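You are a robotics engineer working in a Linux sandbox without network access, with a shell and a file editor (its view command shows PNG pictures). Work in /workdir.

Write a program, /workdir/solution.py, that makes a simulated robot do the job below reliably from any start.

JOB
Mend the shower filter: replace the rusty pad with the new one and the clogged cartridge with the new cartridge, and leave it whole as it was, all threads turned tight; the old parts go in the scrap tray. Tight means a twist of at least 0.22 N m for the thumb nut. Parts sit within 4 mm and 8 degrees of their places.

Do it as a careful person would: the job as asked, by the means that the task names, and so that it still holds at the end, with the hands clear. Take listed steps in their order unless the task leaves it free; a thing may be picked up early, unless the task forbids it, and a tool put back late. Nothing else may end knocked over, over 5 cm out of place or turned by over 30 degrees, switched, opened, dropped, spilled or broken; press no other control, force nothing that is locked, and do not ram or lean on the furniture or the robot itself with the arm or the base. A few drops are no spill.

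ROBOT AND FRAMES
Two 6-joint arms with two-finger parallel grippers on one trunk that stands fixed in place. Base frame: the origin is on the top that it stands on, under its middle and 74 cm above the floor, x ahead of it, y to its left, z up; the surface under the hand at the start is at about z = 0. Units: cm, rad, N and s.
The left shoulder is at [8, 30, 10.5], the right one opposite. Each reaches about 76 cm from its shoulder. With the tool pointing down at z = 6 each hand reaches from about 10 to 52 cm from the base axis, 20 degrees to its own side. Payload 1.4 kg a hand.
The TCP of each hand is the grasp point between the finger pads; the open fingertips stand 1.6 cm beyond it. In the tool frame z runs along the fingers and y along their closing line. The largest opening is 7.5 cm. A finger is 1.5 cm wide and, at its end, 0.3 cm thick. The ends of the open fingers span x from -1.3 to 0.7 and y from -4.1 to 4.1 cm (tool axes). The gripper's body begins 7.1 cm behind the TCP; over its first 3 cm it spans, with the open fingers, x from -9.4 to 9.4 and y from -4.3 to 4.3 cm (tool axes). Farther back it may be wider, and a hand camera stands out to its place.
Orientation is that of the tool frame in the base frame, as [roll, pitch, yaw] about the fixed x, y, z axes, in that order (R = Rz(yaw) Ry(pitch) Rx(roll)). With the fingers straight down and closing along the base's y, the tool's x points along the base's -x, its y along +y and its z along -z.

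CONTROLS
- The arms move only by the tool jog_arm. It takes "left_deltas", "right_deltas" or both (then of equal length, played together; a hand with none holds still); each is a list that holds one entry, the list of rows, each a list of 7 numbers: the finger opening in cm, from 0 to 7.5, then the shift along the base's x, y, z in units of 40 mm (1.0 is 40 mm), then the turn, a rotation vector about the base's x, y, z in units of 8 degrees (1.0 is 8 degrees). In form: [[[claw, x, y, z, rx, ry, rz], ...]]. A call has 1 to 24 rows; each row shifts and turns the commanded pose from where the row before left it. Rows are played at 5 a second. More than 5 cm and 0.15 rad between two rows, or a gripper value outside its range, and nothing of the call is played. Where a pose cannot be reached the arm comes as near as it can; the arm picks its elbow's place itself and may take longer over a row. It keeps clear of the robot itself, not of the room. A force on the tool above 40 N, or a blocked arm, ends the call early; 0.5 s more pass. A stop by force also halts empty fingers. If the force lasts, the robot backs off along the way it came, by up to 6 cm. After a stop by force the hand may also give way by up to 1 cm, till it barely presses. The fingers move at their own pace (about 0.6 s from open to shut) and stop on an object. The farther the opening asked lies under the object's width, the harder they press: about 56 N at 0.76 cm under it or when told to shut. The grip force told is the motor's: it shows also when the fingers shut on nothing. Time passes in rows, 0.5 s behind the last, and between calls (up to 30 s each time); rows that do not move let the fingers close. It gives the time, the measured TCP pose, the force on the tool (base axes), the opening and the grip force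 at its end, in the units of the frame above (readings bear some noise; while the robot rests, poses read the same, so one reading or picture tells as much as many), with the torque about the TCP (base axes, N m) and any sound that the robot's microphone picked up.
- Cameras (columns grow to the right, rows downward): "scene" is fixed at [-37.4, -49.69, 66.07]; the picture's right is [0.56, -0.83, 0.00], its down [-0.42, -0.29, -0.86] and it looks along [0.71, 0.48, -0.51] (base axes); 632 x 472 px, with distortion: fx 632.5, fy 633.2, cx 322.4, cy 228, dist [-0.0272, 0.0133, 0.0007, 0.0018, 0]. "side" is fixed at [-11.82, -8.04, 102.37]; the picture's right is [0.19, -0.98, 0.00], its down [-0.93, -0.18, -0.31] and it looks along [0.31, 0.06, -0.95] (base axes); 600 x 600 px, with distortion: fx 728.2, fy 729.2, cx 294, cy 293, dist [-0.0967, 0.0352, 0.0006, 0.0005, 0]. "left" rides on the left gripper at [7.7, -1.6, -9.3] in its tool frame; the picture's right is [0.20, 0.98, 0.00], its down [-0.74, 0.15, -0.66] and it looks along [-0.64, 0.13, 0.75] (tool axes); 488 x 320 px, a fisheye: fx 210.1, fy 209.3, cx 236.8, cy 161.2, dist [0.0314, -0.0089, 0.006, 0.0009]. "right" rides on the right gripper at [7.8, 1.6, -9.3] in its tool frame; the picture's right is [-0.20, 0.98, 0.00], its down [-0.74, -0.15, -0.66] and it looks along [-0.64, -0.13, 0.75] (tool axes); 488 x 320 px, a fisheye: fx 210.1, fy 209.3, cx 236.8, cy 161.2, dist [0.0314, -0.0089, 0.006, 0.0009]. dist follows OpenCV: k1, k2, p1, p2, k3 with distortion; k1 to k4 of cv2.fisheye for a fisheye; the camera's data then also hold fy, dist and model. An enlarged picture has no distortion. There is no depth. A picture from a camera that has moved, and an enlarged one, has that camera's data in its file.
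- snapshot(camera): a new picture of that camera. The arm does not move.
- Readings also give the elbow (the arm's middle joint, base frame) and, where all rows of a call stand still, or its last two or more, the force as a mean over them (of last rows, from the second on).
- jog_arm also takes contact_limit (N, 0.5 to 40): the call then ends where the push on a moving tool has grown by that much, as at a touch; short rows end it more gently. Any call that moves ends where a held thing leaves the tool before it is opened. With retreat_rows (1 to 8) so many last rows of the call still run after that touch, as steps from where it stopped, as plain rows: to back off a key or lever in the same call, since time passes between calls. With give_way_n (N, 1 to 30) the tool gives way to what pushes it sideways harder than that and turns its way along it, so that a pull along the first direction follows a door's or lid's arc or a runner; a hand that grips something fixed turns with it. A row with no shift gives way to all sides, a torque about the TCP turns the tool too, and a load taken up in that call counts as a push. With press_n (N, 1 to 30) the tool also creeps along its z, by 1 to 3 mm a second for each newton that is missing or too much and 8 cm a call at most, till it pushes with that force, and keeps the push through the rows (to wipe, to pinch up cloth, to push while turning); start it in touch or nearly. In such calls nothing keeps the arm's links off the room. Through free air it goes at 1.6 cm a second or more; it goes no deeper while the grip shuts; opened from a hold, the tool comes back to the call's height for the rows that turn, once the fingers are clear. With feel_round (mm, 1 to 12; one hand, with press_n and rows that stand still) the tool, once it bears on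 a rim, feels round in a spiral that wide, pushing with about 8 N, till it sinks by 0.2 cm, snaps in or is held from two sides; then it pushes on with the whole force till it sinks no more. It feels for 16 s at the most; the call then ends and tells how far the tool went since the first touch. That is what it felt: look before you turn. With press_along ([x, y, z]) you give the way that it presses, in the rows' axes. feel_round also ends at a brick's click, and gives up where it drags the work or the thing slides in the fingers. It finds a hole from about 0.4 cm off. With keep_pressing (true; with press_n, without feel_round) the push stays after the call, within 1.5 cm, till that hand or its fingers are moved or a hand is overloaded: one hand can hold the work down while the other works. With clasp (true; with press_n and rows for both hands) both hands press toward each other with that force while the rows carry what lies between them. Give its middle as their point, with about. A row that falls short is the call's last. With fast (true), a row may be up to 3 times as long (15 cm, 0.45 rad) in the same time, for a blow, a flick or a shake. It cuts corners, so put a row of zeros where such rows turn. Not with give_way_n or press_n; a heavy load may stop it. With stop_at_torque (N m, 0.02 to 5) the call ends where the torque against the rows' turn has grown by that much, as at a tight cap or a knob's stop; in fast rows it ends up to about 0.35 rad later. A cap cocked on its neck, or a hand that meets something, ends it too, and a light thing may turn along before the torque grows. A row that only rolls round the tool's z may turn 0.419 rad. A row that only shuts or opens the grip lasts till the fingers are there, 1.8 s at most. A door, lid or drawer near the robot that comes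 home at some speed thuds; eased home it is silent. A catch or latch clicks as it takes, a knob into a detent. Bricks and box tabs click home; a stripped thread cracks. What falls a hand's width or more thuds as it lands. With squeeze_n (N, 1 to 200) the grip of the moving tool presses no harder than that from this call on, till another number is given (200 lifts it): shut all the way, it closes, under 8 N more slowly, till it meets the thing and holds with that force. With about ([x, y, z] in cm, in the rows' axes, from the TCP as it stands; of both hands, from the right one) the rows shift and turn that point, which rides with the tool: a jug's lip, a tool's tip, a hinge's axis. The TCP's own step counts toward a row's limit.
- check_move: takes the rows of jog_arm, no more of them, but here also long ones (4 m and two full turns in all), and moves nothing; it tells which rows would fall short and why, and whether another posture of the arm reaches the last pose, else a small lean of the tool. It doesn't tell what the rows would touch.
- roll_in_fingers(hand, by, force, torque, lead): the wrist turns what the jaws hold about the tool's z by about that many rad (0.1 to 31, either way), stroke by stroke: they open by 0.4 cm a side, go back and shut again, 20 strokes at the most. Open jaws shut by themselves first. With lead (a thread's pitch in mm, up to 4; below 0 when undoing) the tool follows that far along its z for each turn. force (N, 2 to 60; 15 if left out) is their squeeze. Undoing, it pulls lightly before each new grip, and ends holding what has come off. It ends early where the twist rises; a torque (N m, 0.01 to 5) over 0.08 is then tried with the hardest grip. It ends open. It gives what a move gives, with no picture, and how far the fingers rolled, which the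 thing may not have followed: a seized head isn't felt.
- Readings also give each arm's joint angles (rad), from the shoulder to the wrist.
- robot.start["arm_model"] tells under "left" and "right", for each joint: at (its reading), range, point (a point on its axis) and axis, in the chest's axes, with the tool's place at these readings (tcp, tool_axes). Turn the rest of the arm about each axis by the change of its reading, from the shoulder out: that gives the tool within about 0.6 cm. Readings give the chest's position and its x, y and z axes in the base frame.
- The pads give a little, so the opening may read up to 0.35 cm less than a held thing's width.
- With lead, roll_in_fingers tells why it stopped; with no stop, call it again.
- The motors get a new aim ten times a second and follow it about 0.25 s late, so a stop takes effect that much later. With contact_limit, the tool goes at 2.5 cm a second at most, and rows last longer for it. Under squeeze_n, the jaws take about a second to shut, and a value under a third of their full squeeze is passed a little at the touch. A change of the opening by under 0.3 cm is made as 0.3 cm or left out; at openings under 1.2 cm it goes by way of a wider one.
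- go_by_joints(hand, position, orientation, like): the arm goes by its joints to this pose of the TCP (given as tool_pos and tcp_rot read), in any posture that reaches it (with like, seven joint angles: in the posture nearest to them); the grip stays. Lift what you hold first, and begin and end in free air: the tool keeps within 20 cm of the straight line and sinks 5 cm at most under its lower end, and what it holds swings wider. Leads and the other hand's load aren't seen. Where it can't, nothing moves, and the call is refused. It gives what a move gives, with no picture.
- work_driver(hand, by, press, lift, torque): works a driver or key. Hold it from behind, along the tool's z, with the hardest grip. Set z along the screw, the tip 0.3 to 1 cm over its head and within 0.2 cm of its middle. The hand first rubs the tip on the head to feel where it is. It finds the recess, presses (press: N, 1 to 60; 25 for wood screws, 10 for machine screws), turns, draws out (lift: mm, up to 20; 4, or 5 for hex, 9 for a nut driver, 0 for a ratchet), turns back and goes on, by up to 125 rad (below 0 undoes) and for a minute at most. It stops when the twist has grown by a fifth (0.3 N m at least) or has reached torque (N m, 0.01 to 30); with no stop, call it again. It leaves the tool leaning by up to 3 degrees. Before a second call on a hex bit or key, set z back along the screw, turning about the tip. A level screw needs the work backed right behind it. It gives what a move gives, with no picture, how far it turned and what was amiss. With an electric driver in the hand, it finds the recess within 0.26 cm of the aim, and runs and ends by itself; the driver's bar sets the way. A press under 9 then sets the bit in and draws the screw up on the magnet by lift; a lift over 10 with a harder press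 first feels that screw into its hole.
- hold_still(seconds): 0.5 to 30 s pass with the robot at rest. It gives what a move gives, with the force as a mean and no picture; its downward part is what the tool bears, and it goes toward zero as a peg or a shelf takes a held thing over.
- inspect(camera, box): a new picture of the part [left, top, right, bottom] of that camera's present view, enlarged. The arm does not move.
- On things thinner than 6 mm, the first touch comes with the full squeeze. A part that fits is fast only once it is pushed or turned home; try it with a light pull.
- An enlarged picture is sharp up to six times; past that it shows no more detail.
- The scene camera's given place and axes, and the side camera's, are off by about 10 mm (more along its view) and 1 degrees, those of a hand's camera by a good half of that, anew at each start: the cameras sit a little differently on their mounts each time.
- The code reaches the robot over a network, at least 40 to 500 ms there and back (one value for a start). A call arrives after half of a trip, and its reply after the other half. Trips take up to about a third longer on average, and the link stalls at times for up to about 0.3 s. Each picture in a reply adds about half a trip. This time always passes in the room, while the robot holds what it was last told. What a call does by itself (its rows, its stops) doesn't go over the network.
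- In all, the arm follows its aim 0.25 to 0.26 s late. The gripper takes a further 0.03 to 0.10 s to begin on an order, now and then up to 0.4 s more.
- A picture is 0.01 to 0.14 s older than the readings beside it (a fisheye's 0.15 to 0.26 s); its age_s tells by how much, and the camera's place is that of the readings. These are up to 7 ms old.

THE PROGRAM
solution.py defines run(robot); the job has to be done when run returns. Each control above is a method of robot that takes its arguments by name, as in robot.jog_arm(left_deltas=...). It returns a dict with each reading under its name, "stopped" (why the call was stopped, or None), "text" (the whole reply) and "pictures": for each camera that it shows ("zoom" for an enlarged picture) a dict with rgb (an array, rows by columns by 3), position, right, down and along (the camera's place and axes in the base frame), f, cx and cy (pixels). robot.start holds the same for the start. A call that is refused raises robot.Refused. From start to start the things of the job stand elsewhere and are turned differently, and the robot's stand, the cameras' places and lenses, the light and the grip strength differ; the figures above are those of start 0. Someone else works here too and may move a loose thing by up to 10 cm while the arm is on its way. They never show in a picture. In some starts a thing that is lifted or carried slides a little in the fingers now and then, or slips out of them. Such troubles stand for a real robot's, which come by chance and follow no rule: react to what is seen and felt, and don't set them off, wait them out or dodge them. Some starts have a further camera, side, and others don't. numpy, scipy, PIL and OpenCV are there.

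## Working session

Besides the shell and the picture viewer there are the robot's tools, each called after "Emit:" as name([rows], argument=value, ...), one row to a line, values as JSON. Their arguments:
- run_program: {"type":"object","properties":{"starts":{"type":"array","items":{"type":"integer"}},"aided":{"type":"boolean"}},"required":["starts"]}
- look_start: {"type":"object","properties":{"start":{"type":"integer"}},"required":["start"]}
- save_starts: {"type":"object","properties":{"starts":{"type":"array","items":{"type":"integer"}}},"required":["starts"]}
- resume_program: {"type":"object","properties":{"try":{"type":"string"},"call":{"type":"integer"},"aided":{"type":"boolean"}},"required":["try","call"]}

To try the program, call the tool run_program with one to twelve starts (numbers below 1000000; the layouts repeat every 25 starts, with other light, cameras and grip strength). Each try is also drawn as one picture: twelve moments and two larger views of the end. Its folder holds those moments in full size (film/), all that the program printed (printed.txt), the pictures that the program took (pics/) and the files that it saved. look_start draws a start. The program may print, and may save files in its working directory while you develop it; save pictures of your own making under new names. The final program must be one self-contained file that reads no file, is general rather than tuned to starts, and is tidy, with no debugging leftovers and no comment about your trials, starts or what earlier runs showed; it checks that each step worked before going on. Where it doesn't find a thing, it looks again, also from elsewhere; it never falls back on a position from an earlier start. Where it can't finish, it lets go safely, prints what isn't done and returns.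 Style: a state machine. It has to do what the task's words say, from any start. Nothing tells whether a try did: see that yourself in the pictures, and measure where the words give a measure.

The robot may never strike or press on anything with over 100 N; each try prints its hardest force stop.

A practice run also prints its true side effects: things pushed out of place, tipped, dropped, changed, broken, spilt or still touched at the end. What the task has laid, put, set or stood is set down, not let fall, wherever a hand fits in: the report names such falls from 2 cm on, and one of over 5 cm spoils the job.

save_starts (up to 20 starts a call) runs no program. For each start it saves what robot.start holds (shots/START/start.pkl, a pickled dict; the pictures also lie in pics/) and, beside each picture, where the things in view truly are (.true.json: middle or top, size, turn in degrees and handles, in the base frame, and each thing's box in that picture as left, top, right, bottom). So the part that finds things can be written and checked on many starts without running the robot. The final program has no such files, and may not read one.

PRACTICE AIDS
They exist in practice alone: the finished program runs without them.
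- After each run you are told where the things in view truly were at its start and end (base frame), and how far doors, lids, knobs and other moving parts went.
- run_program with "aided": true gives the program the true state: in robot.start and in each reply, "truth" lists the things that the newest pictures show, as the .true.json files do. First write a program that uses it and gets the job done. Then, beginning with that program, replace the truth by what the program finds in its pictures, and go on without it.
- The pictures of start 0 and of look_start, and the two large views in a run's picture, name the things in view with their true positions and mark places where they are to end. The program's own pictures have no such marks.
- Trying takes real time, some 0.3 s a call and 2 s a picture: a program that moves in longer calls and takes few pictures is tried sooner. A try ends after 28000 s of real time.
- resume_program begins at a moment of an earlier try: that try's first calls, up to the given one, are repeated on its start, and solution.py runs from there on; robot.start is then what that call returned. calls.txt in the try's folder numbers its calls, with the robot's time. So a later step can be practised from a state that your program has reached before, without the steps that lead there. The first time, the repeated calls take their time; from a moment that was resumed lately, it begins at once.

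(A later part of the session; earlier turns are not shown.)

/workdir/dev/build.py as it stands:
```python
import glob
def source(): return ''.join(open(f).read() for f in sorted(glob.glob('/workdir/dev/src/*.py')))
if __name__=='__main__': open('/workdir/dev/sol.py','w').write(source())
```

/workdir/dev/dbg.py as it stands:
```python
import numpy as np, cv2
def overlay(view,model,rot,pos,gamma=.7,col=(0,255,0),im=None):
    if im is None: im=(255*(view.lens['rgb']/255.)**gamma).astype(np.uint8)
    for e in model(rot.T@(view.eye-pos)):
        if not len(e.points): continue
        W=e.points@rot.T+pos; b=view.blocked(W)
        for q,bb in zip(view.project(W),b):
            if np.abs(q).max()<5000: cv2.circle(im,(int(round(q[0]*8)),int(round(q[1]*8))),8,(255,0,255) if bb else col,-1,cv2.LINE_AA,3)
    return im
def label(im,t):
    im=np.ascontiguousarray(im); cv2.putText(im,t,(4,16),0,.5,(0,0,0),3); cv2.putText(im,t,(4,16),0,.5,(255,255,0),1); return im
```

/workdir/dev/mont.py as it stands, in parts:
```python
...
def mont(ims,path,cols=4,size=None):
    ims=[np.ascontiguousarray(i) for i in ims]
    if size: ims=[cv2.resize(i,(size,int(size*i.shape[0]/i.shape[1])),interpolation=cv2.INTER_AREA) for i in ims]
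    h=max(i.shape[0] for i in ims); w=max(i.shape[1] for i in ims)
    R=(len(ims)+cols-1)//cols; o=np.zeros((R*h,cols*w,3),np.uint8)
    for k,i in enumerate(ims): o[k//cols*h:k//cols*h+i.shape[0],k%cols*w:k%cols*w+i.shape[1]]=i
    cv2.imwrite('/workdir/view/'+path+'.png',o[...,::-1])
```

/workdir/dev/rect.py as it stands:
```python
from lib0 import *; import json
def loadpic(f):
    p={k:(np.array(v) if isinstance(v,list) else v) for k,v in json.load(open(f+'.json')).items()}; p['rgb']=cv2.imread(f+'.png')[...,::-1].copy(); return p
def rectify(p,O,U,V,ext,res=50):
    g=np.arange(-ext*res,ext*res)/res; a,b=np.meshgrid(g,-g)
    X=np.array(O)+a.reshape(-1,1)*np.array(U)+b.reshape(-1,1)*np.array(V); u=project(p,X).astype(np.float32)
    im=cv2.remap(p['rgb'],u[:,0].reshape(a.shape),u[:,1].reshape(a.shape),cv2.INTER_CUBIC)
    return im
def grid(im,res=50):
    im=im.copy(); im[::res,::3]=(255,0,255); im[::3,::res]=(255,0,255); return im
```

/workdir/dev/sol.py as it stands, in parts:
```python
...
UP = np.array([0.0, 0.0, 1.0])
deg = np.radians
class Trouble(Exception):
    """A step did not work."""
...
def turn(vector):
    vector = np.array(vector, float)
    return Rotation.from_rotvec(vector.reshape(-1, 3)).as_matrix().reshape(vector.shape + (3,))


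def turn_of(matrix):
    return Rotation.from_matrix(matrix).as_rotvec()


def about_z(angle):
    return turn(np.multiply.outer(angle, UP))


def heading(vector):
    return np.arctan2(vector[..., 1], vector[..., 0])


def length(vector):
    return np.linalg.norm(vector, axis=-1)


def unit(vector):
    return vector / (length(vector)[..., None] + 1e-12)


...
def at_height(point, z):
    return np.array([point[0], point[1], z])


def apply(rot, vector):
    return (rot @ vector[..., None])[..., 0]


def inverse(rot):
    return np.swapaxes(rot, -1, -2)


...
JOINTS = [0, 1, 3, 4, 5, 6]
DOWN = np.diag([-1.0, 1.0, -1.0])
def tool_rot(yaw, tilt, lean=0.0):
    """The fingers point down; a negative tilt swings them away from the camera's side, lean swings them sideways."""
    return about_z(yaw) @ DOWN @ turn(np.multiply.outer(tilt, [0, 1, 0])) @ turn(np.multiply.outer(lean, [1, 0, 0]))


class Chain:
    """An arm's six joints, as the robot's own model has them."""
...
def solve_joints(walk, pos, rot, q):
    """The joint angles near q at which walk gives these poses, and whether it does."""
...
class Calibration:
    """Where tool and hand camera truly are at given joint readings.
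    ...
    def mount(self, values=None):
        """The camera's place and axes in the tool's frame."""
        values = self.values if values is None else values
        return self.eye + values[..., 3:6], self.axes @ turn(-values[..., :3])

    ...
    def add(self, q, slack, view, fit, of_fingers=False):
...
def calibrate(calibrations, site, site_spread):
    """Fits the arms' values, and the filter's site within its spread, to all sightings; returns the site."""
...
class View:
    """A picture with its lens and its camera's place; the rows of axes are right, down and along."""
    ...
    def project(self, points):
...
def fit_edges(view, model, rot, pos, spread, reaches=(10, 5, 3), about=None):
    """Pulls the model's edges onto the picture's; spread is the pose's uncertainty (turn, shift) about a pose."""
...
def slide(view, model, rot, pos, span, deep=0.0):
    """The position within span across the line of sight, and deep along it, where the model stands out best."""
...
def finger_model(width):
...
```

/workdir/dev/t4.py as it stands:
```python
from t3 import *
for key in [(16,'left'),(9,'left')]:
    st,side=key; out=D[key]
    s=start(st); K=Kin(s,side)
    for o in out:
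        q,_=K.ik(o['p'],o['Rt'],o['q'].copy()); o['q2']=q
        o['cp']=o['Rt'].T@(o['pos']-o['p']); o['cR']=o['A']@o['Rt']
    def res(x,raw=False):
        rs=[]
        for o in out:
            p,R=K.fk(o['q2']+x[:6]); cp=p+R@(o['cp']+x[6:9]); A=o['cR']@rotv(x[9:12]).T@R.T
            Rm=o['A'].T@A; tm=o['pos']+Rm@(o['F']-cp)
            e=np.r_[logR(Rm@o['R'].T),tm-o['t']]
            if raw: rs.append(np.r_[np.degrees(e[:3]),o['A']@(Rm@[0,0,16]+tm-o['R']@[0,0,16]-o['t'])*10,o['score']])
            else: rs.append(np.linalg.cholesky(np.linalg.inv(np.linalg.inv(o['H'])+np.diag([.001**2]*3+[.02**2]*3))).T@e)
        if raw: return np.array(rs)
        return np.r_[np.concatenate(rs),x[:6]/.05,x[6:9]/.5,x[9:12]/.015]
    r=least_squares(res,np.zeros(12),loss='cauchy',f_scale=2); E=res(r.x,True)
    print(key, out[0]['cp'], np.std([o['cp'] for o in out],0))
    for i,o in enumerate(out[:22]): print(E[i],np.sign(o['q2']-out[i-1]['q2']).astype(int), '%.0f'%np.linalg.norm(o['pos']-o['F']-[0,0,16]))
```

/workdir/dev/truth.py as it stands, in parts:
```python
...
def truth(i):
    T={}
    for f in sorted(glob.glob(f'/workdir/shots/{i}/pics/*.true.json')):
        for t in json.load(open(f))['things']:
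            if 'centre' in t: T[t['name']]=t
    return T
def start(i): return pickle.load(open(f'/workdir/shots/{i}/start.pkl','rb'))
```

```bash
cd /workdir/dev; cat > t10.py <<'E'
from sol import *; from truth import *; from dbg import *; from mont import mont
np.set_printoptions(precision=2,suppress=True,linewidth=200); ims=[]
for st in (0,16,9):
    s=start(st)
    for side in ('right','left'):
        L=pickle.load(open(f'/workdir/runs/007_start{st}/{side}.pkl','rb')); pc=s['pictures'][side]
        p0=np.array(s[side+'_tool_pos']); R0=Rotation.from_euler('xyz',s[side+'_tcp_rot']).as_matrix(); v=View(pc)
        e=L[0]; v2=View(e['pic']); print(st,side,R0.T@(v.eye-p0),e['R'].T@(v2.eye-e['p']),e['w'])
        v=View(L[0]['pic'],R0.T@(v.eye-p0),v.axes@R0); m=finger_model(7.5); p=slide(v,m,np.eye(3),np.zeros(3),1.6,.8); f=fit_edges(v,m,np.eye(3),p,[.01]*3+[.7]*3)
        print('   ',f.pos,np.degrees(turn_of(f.rot)),np.sqrt(np.diag(np.linalg.inv(f.information))))
        ims.append(overlay(v,m,f.rot,f.pos))
mont(ims,'a',3,420)
E
python3 t10.py; grep -n "MOUNT\|mount" t5.py t4.py | head
```

```text
0 right [ 7.85  1.58 -9.39] [ 7.85  1.58 -9.39] 7.49
    [0.11 0.43 0.1 ] [-0.16 -0.03  0.13] [0.01 0.01 0.01 0.02 0.04 0.04]
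0 left [ 7.69 -1.57 -9.37] [ 7.69 -1.56 -9.37] 7.49
    [-0.36 -0.    0.03] [ 0.16  0.22 -0.05] [0.01 0.02 0.01 0.02 0.02 0.04]
16 right [ 7.8   1.56 -9.43] [ 7.8   1.56 -9.43] 7.49
    [-0.18 -0.47  0.15] [ 0.02  0.21 -0.13] [0.01 0.01 0.01 0.02 0.02 0.04]
16 left [ 7.69 -1.59 -9.35] [ 7.69 -1.59 -9.35] 7.49
    [0.01 0.12 0.52] [-0.16  0.25  0.02] [0.01 0.01 0.01 0.02 0.02 0.04]
9 right [ 7.86  1.6  -9.38] [ 7.86  1.6  -9.38] 7.49
    [ 0.36 -0.72 -0.01] [ 0.18 -0.31  0.46] [0.01 0.02 0.01 0.03 0.03 0.04]
9 left [ 7.67 -1.58 -9.36] [ 7.68 -1.58 -9.36] 7.49
    [ 0.68 -0.13 -0.16] [ 0.17 -0.07 -0.46] [0.01 0.02 0.01 0.02 0.03 0.04]
```

View /workdir/view/a.png

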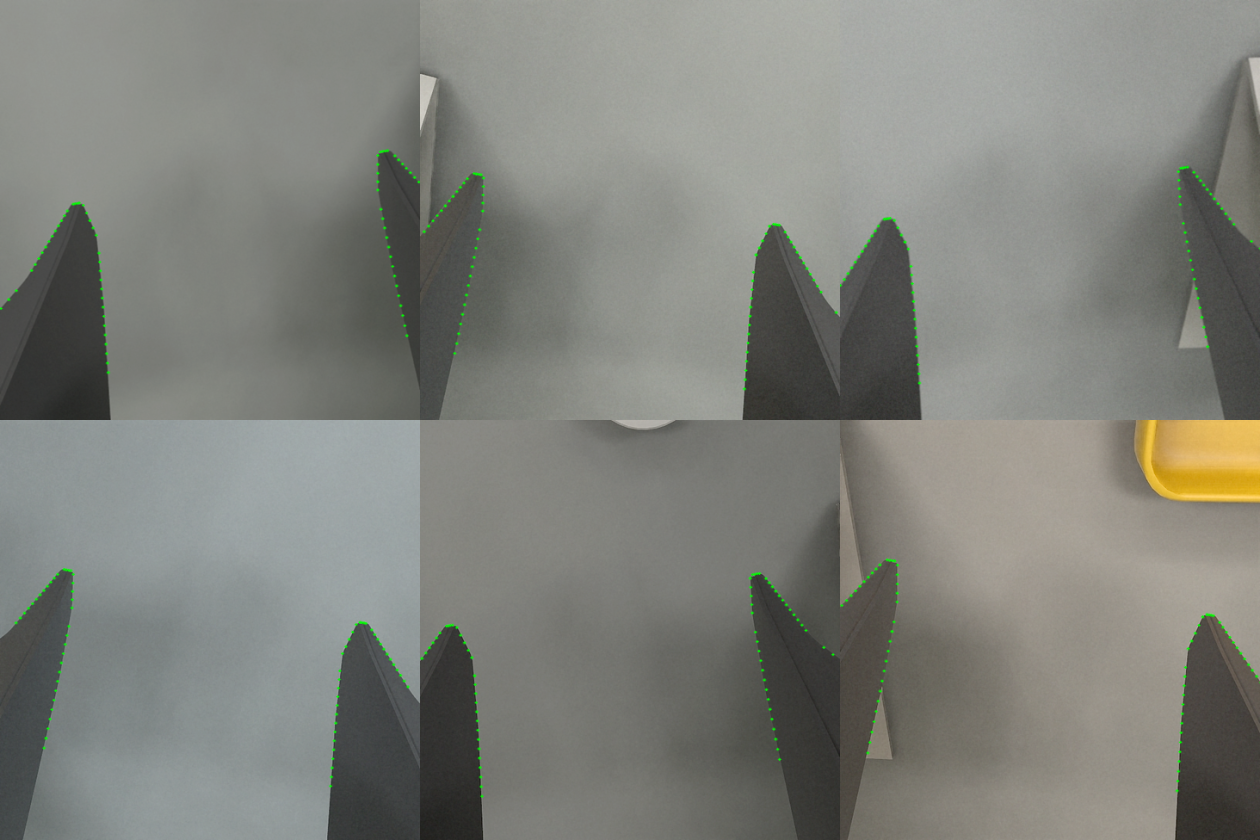

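```bash
cd /workdir/dev; cat > src/50_room.py <<'E'
# ---------------------------------------------------------------- what stands in the way

@dataclass
class Post:
    """An upright cylinder that stands on the table."""
    pos: np.ndarray
    radius: float
    top: float

    def distance(self, points):
        out, above = length(points[..., :2] - self.pos[:2]) - self.radius, points[..., 2] - self.top
        return np.hypot(np.maximum(out, 0), np.maximum(above, 0)) + np.minimum(np.maximum(out, above), 0)


class Block:
    """A convex body, given in its own frame by its faces (outward normal, a point on the face)."""

    def __init__(self, faces, rot, pos):
        normals, points = (np.array(column, float) for column in zip(*faces))
        self.normals = unit(normals) @ rot.T
        self.levels = (self.normals * (points @ rot.T + pos)).sum(1)

    def distance(self, points):
        return (points @ self.normals.T - self.levels).max(-1)

    def hides(self, points, eye):
        near, far = self.normals @ eye - self.levels, points @ self.normals.T - self.levels
        crossing = near / np.where(np.abs(near - far) < 1e-9, 1e-9, near - far)
        first = np.where(near > 0, np.where(far < 0, crossing, np.inf), 0).max(-1)
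        return first < np.where((near <= 0) & (far > 0), crossing, 1).min(-1)


@dataclass
class Balls:
    centres: np.ndarray
    radii: np.ndarray

    def distance(self, points):
        return (length(points[..., None, :] - self.centres) - self.radii).min(-1)


def box(low, high, yaw, pos):
    return Block([(-axis, low) for axis in np.eye(3)] + [(axis, high) for axis in np.eye(3)], about_z(yaw), pos)


def leaflet_block(yaw, pos):
    low, high = (-10, -21.5, 0), (10, 21.5, 26.8)
    faces = [(-axis, low) for axis in np.eye(3)] + [(axis, high) for axis in np.eye(3)]
    return Block(faces + [((-26.5, 0, 15.15), low)], about_z(yaw), pos)


def finger_blocks(width, rot, pos):
    return [Block([((0, -s, 0), (0, s * width / 2, 0)), ((1, 0, 0), (0.65, 0, 0)), ((0, 0, 1), (0, 0, 1.75)),
                   ((-3.1, 0, 2.63), (-0.9, 0, 1.65)), ((0, s, 0.3), (0, s * (width / 2 + 0.42), 1.6))], rot, pos)
            for s in (-1, 1)]


def hand_balls(width, camera_y):
    """Balls (x, y, z, radius) in the tool's frame that fill fingers, gripper and camera."""
    finger = [(0.25, 0.17, 1.3, 0.33), (-0.55, 0.17, 1.3, 0.33), (0.05, 0.3, 0.1, 0.55), (-1.6, 0.3, -0.1, 0.55),
              (-0.1, 0.5, -1.5, 0.7), (-3.0, 0.6, -1.9, 0.75), (-0.5, 1.0, -3.8, 1.2), (-5.2, 1.0, -3.7, 1.2),
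              (-8.3, 1.0, -4.7, 1.2)]
    balls = [(x, s * (width / 2 + y), z, radius) for x, y, z, radius in finger for s in (-1, 1)]
    balls += [(x, y, -7.7, 1.9) for x in (-1.2, -4.45, -7.7) for y in (-2.7, 0, 2.7)]
    balls += [(-4.45, 0, -12, 3.2), (-4.45, 0, -16.4, 3.8), (1, camera_y / 2, -12.4, 1.2), (4.5, camera_y, -11.8, 1.5),
              (8.5, camera_y, -10.2, 2.4)]
    return np.array(balls)


E
cat > src/60_arm.py <<'E'
# ---------------------------------------------------------------- an arm

OPEN = 7.5
CLEARANCE = 1.8
JOINT_MARGIN = 0.03
STANCE_SCALE = np.array([30, 1, 1, 12, 15, 15])


class Arm:
    """An arm with its hand camera. It moves between stances: (bearing, radius, height, yaw, tilt, lean) of the
    tool about the arm's foot, the yaw being counted from the bearing."""

    def __init__(self, robot, side, obstacles):
        self.robot, self.side, self.obstacles = robot, side, obstacles
        self.chain = Chain(robot.start, side)
        self.foot = at_height(self.chain.points[0], 0)
        self.q, self.slack, self.claw, self.load = self.chain.zero, np.zeros(6), OPEN, np.zeros((0, 4))
        self.random = np.random.default_rng(0)
        self.note(robot.start)
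        self.lens = robot.start["pictures"][side]
        view = View(self.lens)
        self.calibration = Calibration(self.chain, (view.eye - self.read_pos) @ self.read_rot, view.axes @ self.read_rot)

    # ---- readings

    def note(self, reply):
        def reading(name):
            return np.array(reply[f"{self.side}_{name}"], float)
        self.read_pos, self.read_rot = reading("tool_pos"), Rotation.from_euler("xyz", reading("tcp_rot")).as_matrix()
        q = solve_joints(self.chain.walk, self.read_pos, self.read_rot, reading("joint angles")[JOINTS])[0]
        self.q, self.slack = q, np.clip(self.slack + (q - self.q) / 0.004, -1, 1)
        self.width, self.torque = float(reading("width")), reading("torque")
        self.force = reading("mean force" if f"{self.side}_mean force" in reply else "force")

    def walk(self, q):
        return self.calibration.walk(q, self.slack)

    def pose(self):
        return self.walk(self.q)[:2]

    # ---- pictures

    def view(self, picture):
        (pos, rot), (eye, axes) = self.pose(), self.calibration.mount()
        view, fingers = View(picture, pos + rot @ eye, axes @ rot.T), finger_blocks(self.width, rot, pos)
        view.blocked = lambda points: np.any([finger.hides(points, view.eye) for finger in fingers], 0)
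        return view

    def snapshot(self):
        return self.view(self.robot.snapshot(camera=self.side)["pictures"][self.side])

    def zoom(self, point, radius):
        """An enlarged picture of what lies within radius of the point."""
        view = self.view(self.lens)
        half = max(25.0, view.f * np.arctan(radius / length(point - view.eye)))
        size = np.array(view.rgb.shape[1::-1])
        middle = np.clip(view.project(point), 20, size - 20)
        frame = [int(v) for v in (*np.maximum(middle - half, 0), *np.minimum(middle + half, size))]
        return self.view(self.robot.inspect(camera=self.side, box=frame)["pictures"]["zoom"])

    # ---- stances

    def stance(self, pos, rot):
        away = pos - self.foot
        turned = inverse(about_z(heading(away))) @ rot @ DOWN
        angles = Rotation.from_matrix(turned.reshape(-1, 3, 3)).as_euler("ZYX").reshape(pos.shape) * [1, 1, -1]
        return np.concatenate([np.stack([heading(away), length(away[..., :2]), pos[..., 2]], -1), angles], -1)

    def pose_at(self, stances):
        bearing, radius, z, yaw, tilt, lean = np.moveaxis(stances, -1, 0)
        pos = self.foot + np.stack([radius * np.cos(bearing), radius * np.sin(bearing), z], -1)
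        return pos, tool_rot(bearing + yaw, tilt, lean)

    def reach(self, stances):
        """The joint readings at these stances, and how far they stay from the joints' limits."""
        guess = np.broadcast_to(self.chain.zero, stances.shape) * [0, 1, 1, 1, 1, 0]
        guess[..., 0], guess[..., 5] = stances[..., 0], -stances[..., 3]
        q, solved = solve_joints(self.walk, *self.pose_at(stances), guess)
        return q, np.where(solved, self.chain.margin(q), -1.0)

    def limb_balls(self, joints, upper_arm):
        """The centres of the balls that fill the upper arm, or the forearm and wrist."""
        ends = [(1, 2, 6)] if upper_arm else [(2, 3, 6), (3, 4, 2)]
        return np.concatenate([joints[..., a, None, :] + np.linspace(0, 1, count)[:, None]
                               * (joints[..., b, None, :] - joints[..., a, None, :]) for a, b, count in ends], -2)

    def hand(self, width=None, load=None):
        balls = hand_balls(self.width if width is None else width, self.calibration.eye[1])
        return np.vstack([balls, self.load if load is None else load])

    def body(self):
        """The arm as an obstacle."""
        pos, rot, joints, _ = self.walk(self.q)
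        hand = self.hand()[self.hand()[:, 3] > 0.6]
        limbs = np.vstack([self.limb_balls(joints, True), self.limb_balls(joints, False)])
        return Balls(np.vstack([hand[:, :3] @ rot.T + pos, limbs]), np.r_[hand[:, 3] + 1.5, np.full(len(limbs), 6.0)])

    def clearance(self, stances, obstacles, hand=None):
        """The gap between the arm and the obstacles or its own upper arm; negative where a stance is out of reach."""
        hand = self.hand() if hand is None else hand
        q, margin = self.reach(stances)
        pos, rot, joints, _ = self.walk(q)
        centres = hand[:, :3] @ inverse(rot) + pos[..., None, :]
        upper_arm, forearm = self.limb_balls(joints, True), self.limb_balls(joints, False)
        gap = (length(centres[..., None, :] - upper_arm[..., None, :, :]).min(-1) - hand[:, 3] - 4.0).min(-1)
        centres, radii = np.concatenate([centres, forearm], -2), np.r_[hand[:, 3], np.full(forearm.shape[-2], 4.2)]
        for obstacle in obstacles:
            gap = np.minimum(gap, (obstacle.distance(centres) - radii).min(-1))
        return np.where(margin > JOINT_MARGIN, gap, -10.0), margin

    def route(self, goal):
        """Stances that lead to the goal clear of everything; a load is kept low and upright where it can be."""
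        start, obstacles = self.stance(*self.pose()), self.obstacles(self)
        ends = np.array([start, goal])
        gaps = np.maximum(self.clearance(ends, obstacles)[0], -0.5)

        def clear(stances):
            away = length((stances[:, None] - ends) * STANCE_SCALE)
            gap = self.clearance(stances, obstacles)[0]
            return (gap > np.minimum(CLEARANCE, (gaps - 0.1 + 0.2 * away).min(1))) | (away.min(1) < 1.5) & (gap == -10)

        def between(a, b):
            return np.linspace(a, b, int(length((b - a) * STANCE_SCALE) / 1.2) + 2)

        if clear(between(start, goal)).all():
            return ends
        for count, scatter in ((150, 0.6), (400, 1.0), (700, 1.6)):
            mixes = self.random.random((count, 1)) + self.random.normal(0, 0.2, (count, 6))
            nodes = start + np.clip(1.6 * mixes - 0.3, 0, 1) * (goal - start)
            noise = self.random.normal(0, scatter, (count, 6)) * [0.22, 7, 7, 0.6, 0.3, 0]
            nodes += np.where([0, 0, 1, 0, 0, 0], np.abs(noise), noise) * (self.random.random((count, 6)) < 0.6)
            nodes = np.vstack([ends, nodes[clear(nodes)]])
            costs = length((nodes[:, None] - nodes) * STANCE_SCALE)
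            if len(self.load):
                unease = 0.04 * nodes[:, 2] + 3 * np.abs(nodes[:, 4] - goal[4])
                costs *= 1 + unease[:, None] + unease
            costs, checked = costs ** 1.1 + 2, set()
            for _ in range(150):
                lengths, previous = dijkstra(costs, indices=1, return_predecessors=True)
                if not np.isfinite(lengths[0]):
                    break
                path = [0]
                while path[-1] != 1:
                    path.append(previous[path[-1]])
                for a, b in zip(path, path[1:]):
                    if (a, b) not in checked and not clear(between(nodes[a], nodes[b])).all():
                        costs[a, b] = costs[b, a] = np.inf
                        break
                    checked.add((a, b))
                else:
                    return nodes[path]
        raise Trouble(f"the {self.side} arm finds no free way")

    # ---- motion

    def jog(self, rows, **limits):
        """Plays rows of (shift, turn); returns why the robot stopped them, if it did."""
        rows = [[float(self.claw), *map(float, row[:3] / 4), *map(float, row[3:] / deg(8))] for row in rows]
        for i in range(0, len(rows), 24):
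            reply = self.robot.jog_arm(**{self.side + "_deltas": [rows[i:i + 24]]}, **limits)
            self.note(reply)
            if reply["stopped"]:
                return reply["stopped"]
        return None

    def follow(self, pos, rot, step=3.0, turn_step=0.12, rest=1, **limits):
        """Goes through closely spaced poses, of which the first is about the present one, easing in and out."""
        q = solve_joints(self.walk, pos, rot, self.reach(self.stance(pos, rot))[0])[0]
        q = np.vstack([self.q, np.clip(q, self.chain.low, self.chain.high)])
        pos, rot = self.chain.walk(q)[:2]
        spans = np.maximum(length(np.diff(pos, axis=0)) / step, length(turn_of(rot[1:] @ inverse(rot[:-1]))) / turn_step)
        times = np.r_[0, np.cumsum(spans)]
        count = int(times[-1]) + (3 if times[-1] > 2 else 1)
        pace = np.minimum(np.minimum(np.arange(1, count + 1), np.arange(count, 0, -1)), 2.5)
        moments = np.r_[0, np.cumsum(pace)] / pace.sum() * times[-1]
        pos, rot = self.chain.walk(np.stack([np.interp(moments, times, column) for column in q.T], -1))[:2]
        rows = np.c_[np.diff(pos, axis=0), turn_of(rot[1:] @ inverse(rot[:-1]))]
        return self.jog(np.vstack([rows, np.zeros((rest, 6))]), **limits)

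    def line(self, pos, rot=None, **options):
        """Goes straight to a pose."""
        here, facing = self.pose()
        swing = np.zeros(3) if rot is None else turn_of(rot @ facing.T)
        shares = np.linspace(0, 1, int(length(pos - here) + 10 * length(swing)) + 2)[:, None]
        return self.follow(here + shares * (pos - here), turn(shares * swing) @ facing, **options)

    def settle(self, pos, rot, tolerance=0.1, tries=6):
        """Corrects what the soft joints have left undone."""
        for _ in range(tries):
            here, facing = self.pose()
            if length(pos - here) < tolerance and length(turn_of(rot @ facing.T)) < 0.01 + 0.1 * tolerance:
                break
            self.line(pos, rot, step=1.5, rest=0)

    def travel(self, pos, rot):
        corners = self.route(self.stance(pos, rot))
        stances = np.vstack([np.linspace(a, b, 25) for a, b in zip(corners, corners[1:])])
        stopped = self.follow(*self.pose_at(stances), step=2.5 if len(self.load) else 3.8)
        if stopped:
            raise Trouble(f"the {self.side} arm was stopped on its way: {stopped}")

    def grip(self, opening, squeeze=200):
        self.claw = min(opening, OPEN)
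        self.jog(np.zeros((1, 6)), squeeze_n=squeeze)


E
python3 build.py; cat > harness.py <<'E'
"""dev harness: logging proxy, checkpoints, overlays"""
import sys,pickle,os,time,traceback; sys.path.insert(0,'/workdir/dev')
import numpy as np, cv2
import sol
from dbg import *
np.set_printoptions(precision=2,suppress=True,linewidth=220)
class Proxy:
    def __init__(s,robot): s.r=robot; s.start=robot.start; s.Refused=robot.Refused; s.n=0; s.log=[]; s.truth={}; s.last=robot.start; s.see(robot.start)
    def see(s,r):
        t=r.get('truth')
        if t:
            for x in (t if isinstance(t,list) else t.values()):
                if isinstance(x,dict) and 'centre' in x: s.truth[x['name']]=x
    def __getstate__(s): return dict(n=s.n,truth=s.truth)
    def __setstate__(s,d): s.__dict__.update(d)
    def attach(s,robot): s.r=robot; s.start=robot.start; s.Refused=robot.Refused; s.log=[]; s.last=robot.start
    def __getattr__(s,name):
        if name.startswith('_') or name in ('r','log','start'): raise AttributeError(name)
        f=getattr(s.r,name)
        def call(**k):
            r=f(**k); s.n+=1; s.see(r); s.last=r
            s.log.append((s.n,name,k,{a:b for a,b in r.items() if a!='pictures'}))
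            return r
        return call
    def T(s,n): return np.array(s.truth[n]['centre'],float)
VIEWS=[]
def keep(view,tag,**k): VIEWS.append(dict(pic=view.lens,eye=view.eye,axes=view.axes,tag=tag,**k))
def dump(p): pickle.dump(VIEWS,open('views.pkl','wb')); pickle.dump(p.log,open('calls.pkl','wb'))
E
grep -n "" /workdir/runs/007_start0/calls.txt | head -8; python3 - <<'E'
import pickle
L=pickle.load(open('/workdir/runs/007_start0/right.pkl','rb')); print(L[5]['truth'])
E
```

```text
1:1 1.1 s hold_still
2:2 1.2 s inspect
3:3 2.3 s jog_arm
4:4 2.4 s inspect
5:5 3.5 s jog_arm
6:6 3.9 s inspect
7:7 5.0 s jog_arm
8:8 5.1 s inspect
[{'name': 'new pad', 'centre': [16.3, -15.0, 1.0], 'size': [4.3, 4.3, 2.0], 'yaw': -114.0, 'tilt': 0, 'foot_top_z': [0.0, 2.0]}, {'name': 'new cartridge', 'centre': [31.5, -27.7, 3.0], 'size': [4.4, 4.4, 6.0], 'yaw': -142.0, 'tilt': 0, 'foot_top_z': [0.0, 6.0]}, {'name': 'spreader disc', 'centre': [23.5, -5.0, 12.6], 'size': [4.5, 4.5, 1.2], 'yaw': -90.0, 'tilt': 0, 'foot_top_z': [12.0, 13.2]}, {'name': 'filter bell', 'centre': [23.5, -5.0, 9.1], 'size': [5.8, 5.8, 10.2], 'yaw': -90.0, 'tilt': 0, 'foot_top_z': [4.0, 14.2]}, {'name': 'sealing ring', 'centre': [23.5, -5.0, 14.6], 'size': [2.6, 2.6, 0.9], 'yaw': -90.0, 'tilt': 0, 'foot_top_z': [14.2, 15.1]}, {'name': 'thumb nut', 'centre': [23.5, -5.0, 16.0], 'size': [3.6, 3.6, 1.8], 'yaw': -90.0, 'tilt': 0, 'foot_top_z': [15.1, 16.9]}, {'name': 'rusty pad', 'centre': [23.5, -5.0, 5.0], 'size': [4.3, 4.3, 2.0], 'yaw': -90.0, 'tilt': 0, 'foot_top_z': [4.0, 6.0]}, {'name': 'clogged cartridge', 'centre': [23.5, -5.0, 9.0], 'size': [4.4, 4.4, 6.0], 'yaw': -90.0, 'tilt': 0, 'foot_top_z': [6.0, 12.0]}, {'name': 'scrap tray', 'top': [26.6, 14.3, 0.4], 'size': [14.2, 14.2], 'yaw': -93.0}, {'name': 'scrap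 tray', 'centre': [26.6, 14.3, 1.5], 'size': [15.0, 15.0, 3.0], 'yaw': -93.0, 'tilt': 0, 'foot_top_z': [0.0, 3.0]}, {'name': 'leaflet', 'centre': [49.4, 1.1, 13.3], 'size': [42.0, 19.3, 26.5], 'yaw': -93.0, 'tilt': 0, 'foot_top_z': [0.0, 26.5]}]
```

```bash
cd /workdir/dev; cat > exp.py <<'E'
"""experiments with true places for the obstacles"""
from harness import *
from sol import *
class Lab:
    def __init__(s,robot):
        s.robot=robot; s.things={}; s.arms=[Arm(robot,side,s.obstacles) for side in ('left','right')]
        T=robot.truth; s.guess=robot.T('filter bell')*[1,1,0]; s.site=s.guess.copy()
        s.things=dict(mast=Post(np.zeros(3),5.5,80),filter=Post(s.guess,3.2,17),plate=box((-4.5,-6,0),(4.5,6,4),0,s.guess),
            leaflet=leaflet_block(deg(T['leaflet']['yaw']+90),robot.T('leaflet')*[1,1,0]),tray=box((-7.5,-7.5,0),(7.5,7.5,3),deg(T['scrap tray']['yaw']),robot.T('scrap tray')*[1,1,0]),
            pad=Post(robot.T('new pad'),2.2,2),cart=Post(robot.T('new cartridge'),2.2,6),table=Block([(UP,0*UP)],np.eye(3),0*UP))
    def obstacles(s,arm): return [*s.things.values(),Post(arm.foot,5,12)]+[a.body() for a in s.arms if a is not arm]
    def cal(s): s.site=calibrate([a.calibration for a in s.arms],s.guess,[.01,.01,.001])
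    def fingers(s,a):
        p,R=a.pose(); v=a.zoom(p+R@UP,5); v=View(v.lens,*a.calibration.mount()); m=finger_model(7.5)
        f=fit_edges(v,m,np.eye(3),slide(v,m,np.eye(3),np.zeros(3),1.6,.8),[.01]*3+[.7]*3); a.calibration.add(None,None,v,f,True); s.cal(); print('fingers',f.score)
    def sight(s,a,model=whole_filter_model):
        v=a.zoom(at_height(s.site,7),12); n=len(a.calibration.sightings)-1; best=None; pos=at_height(s.site,0)
        for w in [np.zeros(3)]+([k*deg(4)*x for x in np.eye(3) for k in (-1,1)] if n<2 else []):
            rot=turn(w)@about_z(s.site[2]); p=slide(v,model,rot,pos,[8,3,1.5][min(n,2)],[4,1.5,0][min(n,2)])
            f=fit_edges(v,model,rot,p,[.08]*3+[2]*3,(14,8,4,3))
            if best is None or f.score>best.score: best=f
            if best.score>.85: break
        f=best; keep(v,'filter',fit=f); print('sight %.2f'%f.score,f.count,(f.pos+16*f.rot@UP-at_height(s.site,16))*10,a.stance(*a.pose()))
        if f.score>.65: a.calibration.add(a.q,a.slack,v,f); s.cal()
    def viewpoints(s,a,target,tilts,yaws,dists,raises):
        t,y,d,u=(g.ravel() for g in np.meshgrid(deg(tilts),deg(yaws),dists,deg(raises))); eye,axes=a.calibration.mount()
        rot=tool_rot(heading(target-a.foot)+y,t); sight=np.cos(u)[:,None]*axes[2]-np.sin(u)[:,None]*axes[1]
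        st=a.stance(target-apply(rot,eye+d[:,None]*sight),rot); gap,m=a.clearance(st,s.obstacles(a)); ok=(gap>2.5)&(m>.08)&(st[:,1]>13)
        return st[ok]
    def rest(s,a): a.travel(*a.pose_at(np.array([np.sign(a.foot[1])*.35,20,24,0,-.4,0])))
    def survey(s,a,n):
        for i in range(n):
            st=s.viewpoints(a,at_height(s.site,8),[-35,-25,-12,0,20] if i>2 else [-25,-12],range(-110,111,22) if i>1 else [-20,0,20],[22,26,32,40] if i>1 else [30,36],[14,24]); q=a.reach(st)[0]
            old=np.array([x.q for x in a.calibration.sightings[1:]]+[a.q]); score=length((q[:,None]-old)*[2,1,1,1,1,.5]).min(1)*(1 if i else -1)-.12*length(q-a.q)
            a.travel(*a.pose_at(st[score.argmax()])); s.sight(a)
def save(L,name): pickle.dump(L,open(f'/workdir/dev/ck/{name}.pkl','wb')); print('checkpoint',name,'call',L.robot.n)
def load(robot,name):
    L=pickle.load(open(f'/workdir/dev/ck/{name}.pkl','rb')); L.robot.attach(robot); return L
def say(a,t=''):
    p,R=a.pose(); print(t,'t %.1f'%a.robot.last['t'],'p',p,'st',np.degrees(a.stance(p,R)[3:]),'F',a.force,'T',a.torque,'w',a.width,'g',a.robot.last[a.side+'_gripper_force'],a.robot.last['stopped'] or '')
def grasp(a,base,height,yaw,tilt,x=.15):
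    rot=tool_rot(heading(base-a.foot)+yaw,tilt); return base+height*UP-rot@[x,0,1.6],rot
E
mkdir -p ck; cat > ../solution.py <<'E'
import sys; sys.path.insert(0,'/workdir/dev')
from exp import *
def run(robot):
    L=Lab(Proxy(robot))
    try:
        for a in L.arms: L.fingers(a)
        for a in L.arms: L.rest(a); say(a)
        a=L.arms[1]; L.survey(a,8)
        seat=at_height(L.site,15.1); p,R=grasp(a,seat,.9,deg(-40),deg(-25))
        a.travel(p+3*UP,R); say(a,'above'); a.settle(p+3*UP,R); say(a); keep(a.zoom(seat+UP,4),'nut')
        a.line(p,R); say(a,'down'); a.settle(p,R); say(a); print('aim',p); keep(a.zoom(seat+UP,4),'nut')
        save(L,'nut0')
    finally: dump(L.robot)
E
cat > show.py <<'E'
import sys,glob; from harness import *; from sol import *; from mont import mont
def views(run): return pickle.load(open(sorted(glob.glob(f'/workdir/runs/{run}*'))[0]+'/views.pkl','rb'))
def asview(e): return View(e['pic'],e['eye'],e['axes'])
def pic(e,g=.7): return (255*(e['pic']['rgb']/255.)**g).astype(np.uint8)
if __name__=='__main__':
    V=views(sys.argv[1]); sel=eval('V[%s]'%sys.argv[2]) if len(sys.argv)>2 else V
    mont([label(overlay(asview(e),whole_filter_model,e['fit'].rot,e['fit'].pos) if e['tag']=='filter' else pic(e),e['tag']) for e in sel],'a',int(sys.argv[3]) if len(sys.argv)>3 else 4,int(sys.argv[4]) if len(sys.argv)>4 else 320)
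E
```

```text
(no output)
```

Emit:
run_program(starts=[0], aided=true)

```text
start 0: the program ran to its end; ended at 40 s after 33 calls; force stops 0; side effects: none; picture: runs/008_start0/film.png
truly, at the start (base frame, cm): new pad middle [16.3, -15.0, 1.0], turned -114.0 degrees; new cartridge middle [31.5, -27.7, 3.0], turned -142.0 degrees; spreader disc middle [23.5, -5.0, 12.6], turned -90.0 degrees; filter bell middle [23.5, -5.0, 9.1], turned -90.0 degrees; sealing ring middle [23.5, -5.0, 14.6], turned -90.0 degrees; thumb nut middle [23.5, -5.0, 16.0], turned -90.0 degrees; rusty pad middle [23.5, -5.0, 5.0], turned -90.0 degrees; clogged cartridge middle [23.5, -5.0, 9.0], turned -90.0 degrees; scrap tray top [26.6, 14.3, 0.4], turned -93.0 degrees; scrap tray middle [26.6, 14.3, 1.5], turned -93.0 degrees; leaflet middle [49.4, 1.1, 13.3], turned -93.0 degrees
truly, at the end (base frame, cm): new pad middle [16.3, -15.0, 1.0], turned -114.0 degrees; new cartridge middle [31.5, -27.7, 3.0], turned -142.0 degrees; spreader disc middle [23.5, -5.0, 12.6], turned -90.0 degrees; filter bell middle [23.5, -5.0, 9.1], turned -90.0 degrees; sealing ring middle [23.5, -5.0, 14.6], turned -90.0 degrees; thumb nut middle [23.5, -5.0, 16.0], turned -90.0 degrees; rusty pad middle [23.5, -5.0, 5.0], turned -90.0 degrees; clogged cartridge middle [23.5, -5.0, 9.0], turned -90.0 degrees; scrap tray top [26.6, 14.3, 0.4], turned -93.0 degrees; scrap tray middle [26.6, 14.3, 1.5], turned -93.0 degrees; leaflet middle [49.4, 1.1, 13.3], turned -93.0 degrees
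fingers 1.0
fingers 0.9848484848484849
 t 2.9 p [25.09 37.06 24.02] st [ -0.5  -23.32   0.02] F [ 0.1  0.2 -0.2] T [ 0.01 -0.01  0.  ] w 7.49 g 0.0 
 t 5.4 p [ 25.09 -36.93  24.09] st [  0.39 -23.32   0.09] F [1.1 0.5 0.6] T [0.   0.   0.01] w 7.49 g 0.1 
sight 0.86 105 [-0.97 17.26 17.23] [ 0.82 18.46 21.2   0.47 -0.43  0.01]
sight 0.89 129 [-1.44  4.02  2.97] [ 1.26 20.07 21.03 -0.63 -0.43 -0.01]
sight 0.94 122 [ 2.05 -2.53 -0.42] [ 1.01 24.05 20.64 -0.06 -0.22  0.01]
sight 0.88 144 [ 1.8  -0.38  0.4 ] [ 1.   23.07 15.46 -0.04 -0.61 -0.  ]
sight 0.67 150 [-6.25  6.49 -5.46] [ 0.73 27.19 14.67  1.39 -0.61 -0.01]
sight 0.89 137 [ 2.12 -0.52 -0.57] [ 0.68 15.68 20.32  0.68 -0.63  0.01]
sight 0.83 157 [ 0.71  1.89 -0.24] [ 0.87 22.9  15.28  0.46 -0.61 -0.01]
sight 0.92 130 [ 0.82 -1.48 -0.31] [ 1.01 17.41 23.66 -0.05 -0.6  -0.01]
above t 30.9 p [22.34 -5.04 20.58] st [-41.03 -24.95  -0.21] F [-1.1 -0.6 -1.2] T [0.   0.02 0.04] w 7.49 g 0.0 
 t 33.4 p [23.06 -5.1  20.51] st [-40.66 -24.97   0.22] F [0.3 1.  0.3] T [0.02 0.01 0.02] w 7.49 g 0.0 
down t 34.9 p [22.99 -5.27 17.43] st [-40.58 -24.9    0.39] F [0.7 1.6 0.3] T [-0.01  0.03  0.  ] w 7.49 g 0.1 
 t 39.9 p [23.   -5.15 17.31] st [-40.2  -24.68   0.46] F [-0.3  0.6  0. ] T [0.01 0.   0.06] w 7.49 g 0.1 
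aim [22.98 -5.14 17.51]
checkpoint nut0 call 33
```

```bash
cd /workdir/dev; python3 show.py 008 : 5 280; python3 - <<'E'
import pickle,numpy as np
np.set_printoptions(precision=2,suppress=True,linewidth=200)
L=pickle.load(open('/workdir/runs/008_start0/calls.pkl','rb'))
prev=None
for n,name,k,r in L[-17:]:
    if name=='jog_arm':
        rows=np.array(k['right_deltas'][0]); print(n,len(rows),'cmd',rows[:,1:4].sum(0)*4,rows[:,4:].sum(0)*8,'moved',np.array(r['right_tool_pos'])-prev if prev is not None else 0,np.array(r['right_tool_pos']),r['t'])
    prev=np.array(r['right_tool_pos'])
print(L[-2][3]['text'])
E
```

```text
17 6 cmd [ 2.71  8.55 -4.99] [ 1.04  1.58 -1.  ] moved 0 [ 20.7  -11.03  16.48] 25.7Traceback (most recent call last):
  File "<stdin>", line 8, in <module>
KeyError: 'right_tool_pos'
```

View /workdir/view/a.png

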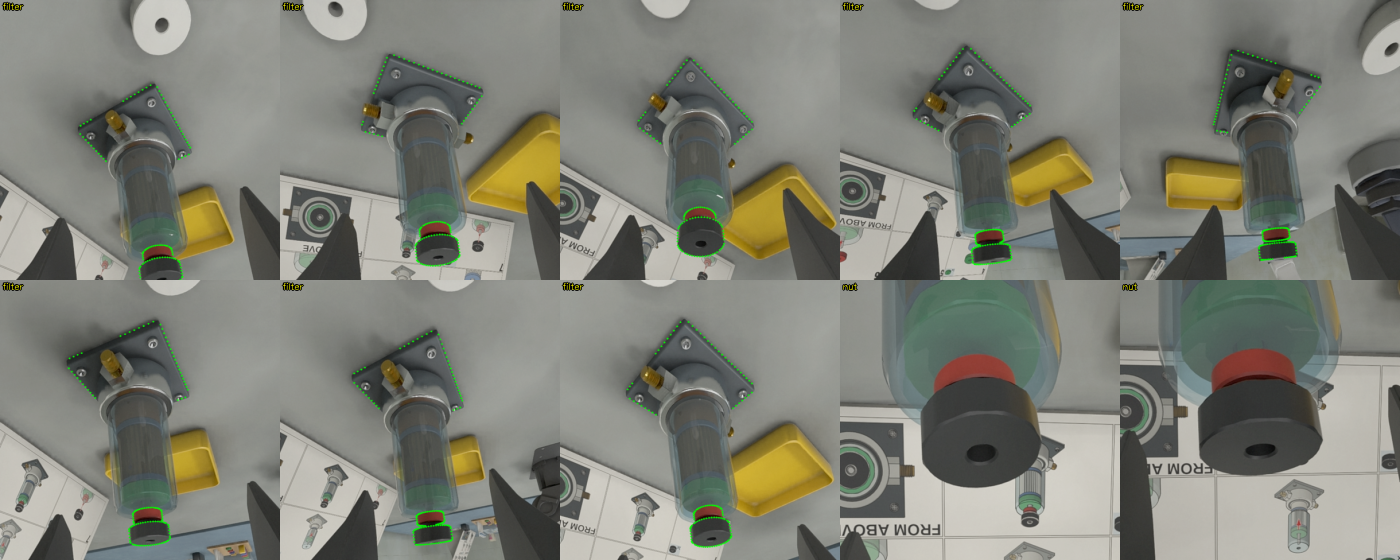

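```bash
cd /workdir/dev; cat > moves.py <<'E'
import pickle,numpy as np,sys,glob
np.set_printoptions(precision=2,suppress=True,linewidth=200)
L=pickle.load(open(sorted(glob.glob(f'/workdir/runs/{sys.argv[1]}*'))[0]+'/calls.pkl','rb')); prev={}
for n,name,k,r in L:
    if name=='jog_arm':
        side='right' if 'right_deltas' in k else 'left'; rows=np.array(k[side+'_deltas'][0]); p=np.array(r[side+'_tool_pos'])
        if int(sys.argv[2])<=n<=int(sys.argv[3]): print(n,side[0],len(rows),'cmd',rows[:,1:4].sum(0)*4,rows[:,4:].sum(0)*8,'moved',p-prev.get(side,p),'F',r[side+'_force'],'w',r[side+'_width'],r['t'],r['stopped'] or '')
        prev[side]=p
E
python3 moves.py 008 19 40; python3 -c "
import pickle
L=pickle.load(open('/workdir/runs/008_start0/calls.pkl','rb')); print(L[-2][3]['text'])"
```

```text
19 r 7 cmd [-6.14 -2.68  9.31] [  2.59   2.1  -21.16] moved [-5.94 -2.53  8.63] F [0.8, -0.3, 1.3] w 7.49 28.3 
21 r 9 cmd [ 7.76 10.34 -3.5 ] [ -3.47   9.44 -38.74] moved [ 7.28 10.36 -3.45] F [-1.1, -0.6, -1.2] w 7.49 30.9 
22 r 1 cmd [ 0.66 -0.11 -0.07] [-0.19 -0.11 -0.84] moved [ 0.65 -0.02  0.01] F [0.1, -1.0, -0.8] w 7.49 31.8 
23 r 1 cmd [ 0.   -0.1  -0.08] [ 0.11 -0.14  0.3 ] moved [0.17 0.08 0.03] F [-0.3, 0.9, 1.1] w 7.49 32.6 
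24 r 1 cmd [-0.17 -0.17 -0.11] [-0.19  0.19  0.22] moved [-0.14 -0.11 -0.13] F [0.3, 1.0, 0.3] w 7.49 33.4 
26 r 3 cmd [-0.07 -0.   -3.  ] [0.18 0.02 0.19] moved [-0.06 -0.12 -3.09] F [0.7, 1.6, 0.3] w 7.49 34.9 
27 r 1 cmd [-0.02  0.13  0.1 ] [ 0.36 -0.01  0.25] moved [0.01 0.01 0.02] F [0.1, -0.3, 0.0] w 7.49 35.7 
28 r 1 cmd [-0.06  0.14  0.06] [ 0.2   0.29 -0.22] moved [-0.02  0.02  0.  ] F [0.1, -0.3, 0.1] w 7.49 36.5 
29 r 1 cmd [-0.06  0.13  0.06] [ 0.18  0.27 -0.17] moved [-0.03  0.1   0.25] F [0.0, 0.9, -0.2] w 7.49 37.4 
30 r 1 cmd [-0.02  0.02 -0.18] [-0.26  0.02  0.25] moved [-0.03  0.02 -0.01] F [0.3, -0.1, -0.4] w 7.49 38.2 
31 r 1 cmd [-0.01  0.01 -0.17] [-0.28 -0.    0.3 ] moved [ 0.05  0.07 -0.12] F [-0.5, -0.2, -0.1] w 7.49 39.0 
32 r 1 cmd [-0.07 -0.05 -0.06] [-0.38  0.18  0.01] moved [-0.09 -0.03 -0.29] F [-0.3, 0.6, 0.0] w 7.49 39.9 
t: 39.9
left_tool_pos: [25.09, 37.06, 24.02]
left_tcp_rot: [3.142, 0.407, -2.796]
left_force: [1.3, -1.2, 0.6]
left_torque: [0.01, 0.0, 0.0]
left_width: 7.49
left_gripper_force: 0.0
left_joint angles: [-0.356, -0.349, 0.0, 1.641, 1.443, 1.566, -0.009]
left_elbow: [-0.6, 27.58, 35.3]
right_tool_pos: [22.55, -3.18, 18.33]
right_tcp_rot: [3.1, 0.508, -2.878]
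right_force: [-0.3, 0.6, 0.0]
right_torque: [0.01, 0.0, 0.06]
right_width: 7.49
right_gripper_force: 0.1
right_joint angles: [1.103, -0.056, 0.0, 1.669, 1.141, 1.911, 0.761]
right_elbow: [6.2, -29.5, 36.9]
right joints allow a turn about the tool's z of: [1.222, -2.967]
chest position: [0.01, -0.0, 10.49]
chest axes: [[1.0, 0.0, 0.0], [0.0, 1.0, 0.0], [0.0, 0.0, 1.0]]
```

```bash
cd /workdir/dev; cat > ../solution.py <<'E'
import sys; sys.path.insert(0,'/workdir/dev')
from exp import *
def run(robot):
    L=load(robot,'nut0'); a=L.arms[1]; rng=np.random.default_rng(1)
    try:
        p,R=a.pose(); a.line(p+3*UP,R); cmd=a.q.copy(); rec=[]; q0=a.q.copy()
        def go(dq,n=1,rest=0):
            nonlocal cmd
            qs=cmd+np.linspace(0,1,n+1)[:,None]*dq; P,Rr=a.chain.walk(qs)[:2]; cmd=cmd+dq
            a.jog(np.vstack([np.c_[np.diff(P,axis=0),turn_of(Rr[1:]@inverse(Rr[:-1]))],np.zeros((rest,6))])); rec.append((cmd-q0,a.q-q0,n,rest)); print(n,rest,np.round((cmd-q0)*1000).astype(int),np.round((a.q-cmd)*1000,1))
        for i in range(5): go(np.zeros(6))
        for s in (1,-1):
            for i in range(8): go(s*np.full(6,.003))
        for n,rest in ((1,0),(4,0),(4,3)):
            for i in range(6): go((-1)**i*np.full(6,.025),n,rest)
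        pickle.dump(rec,open('rec.pkl','wb'))
    finally: dump(L.robot)
E
```

```text
(no output)
```

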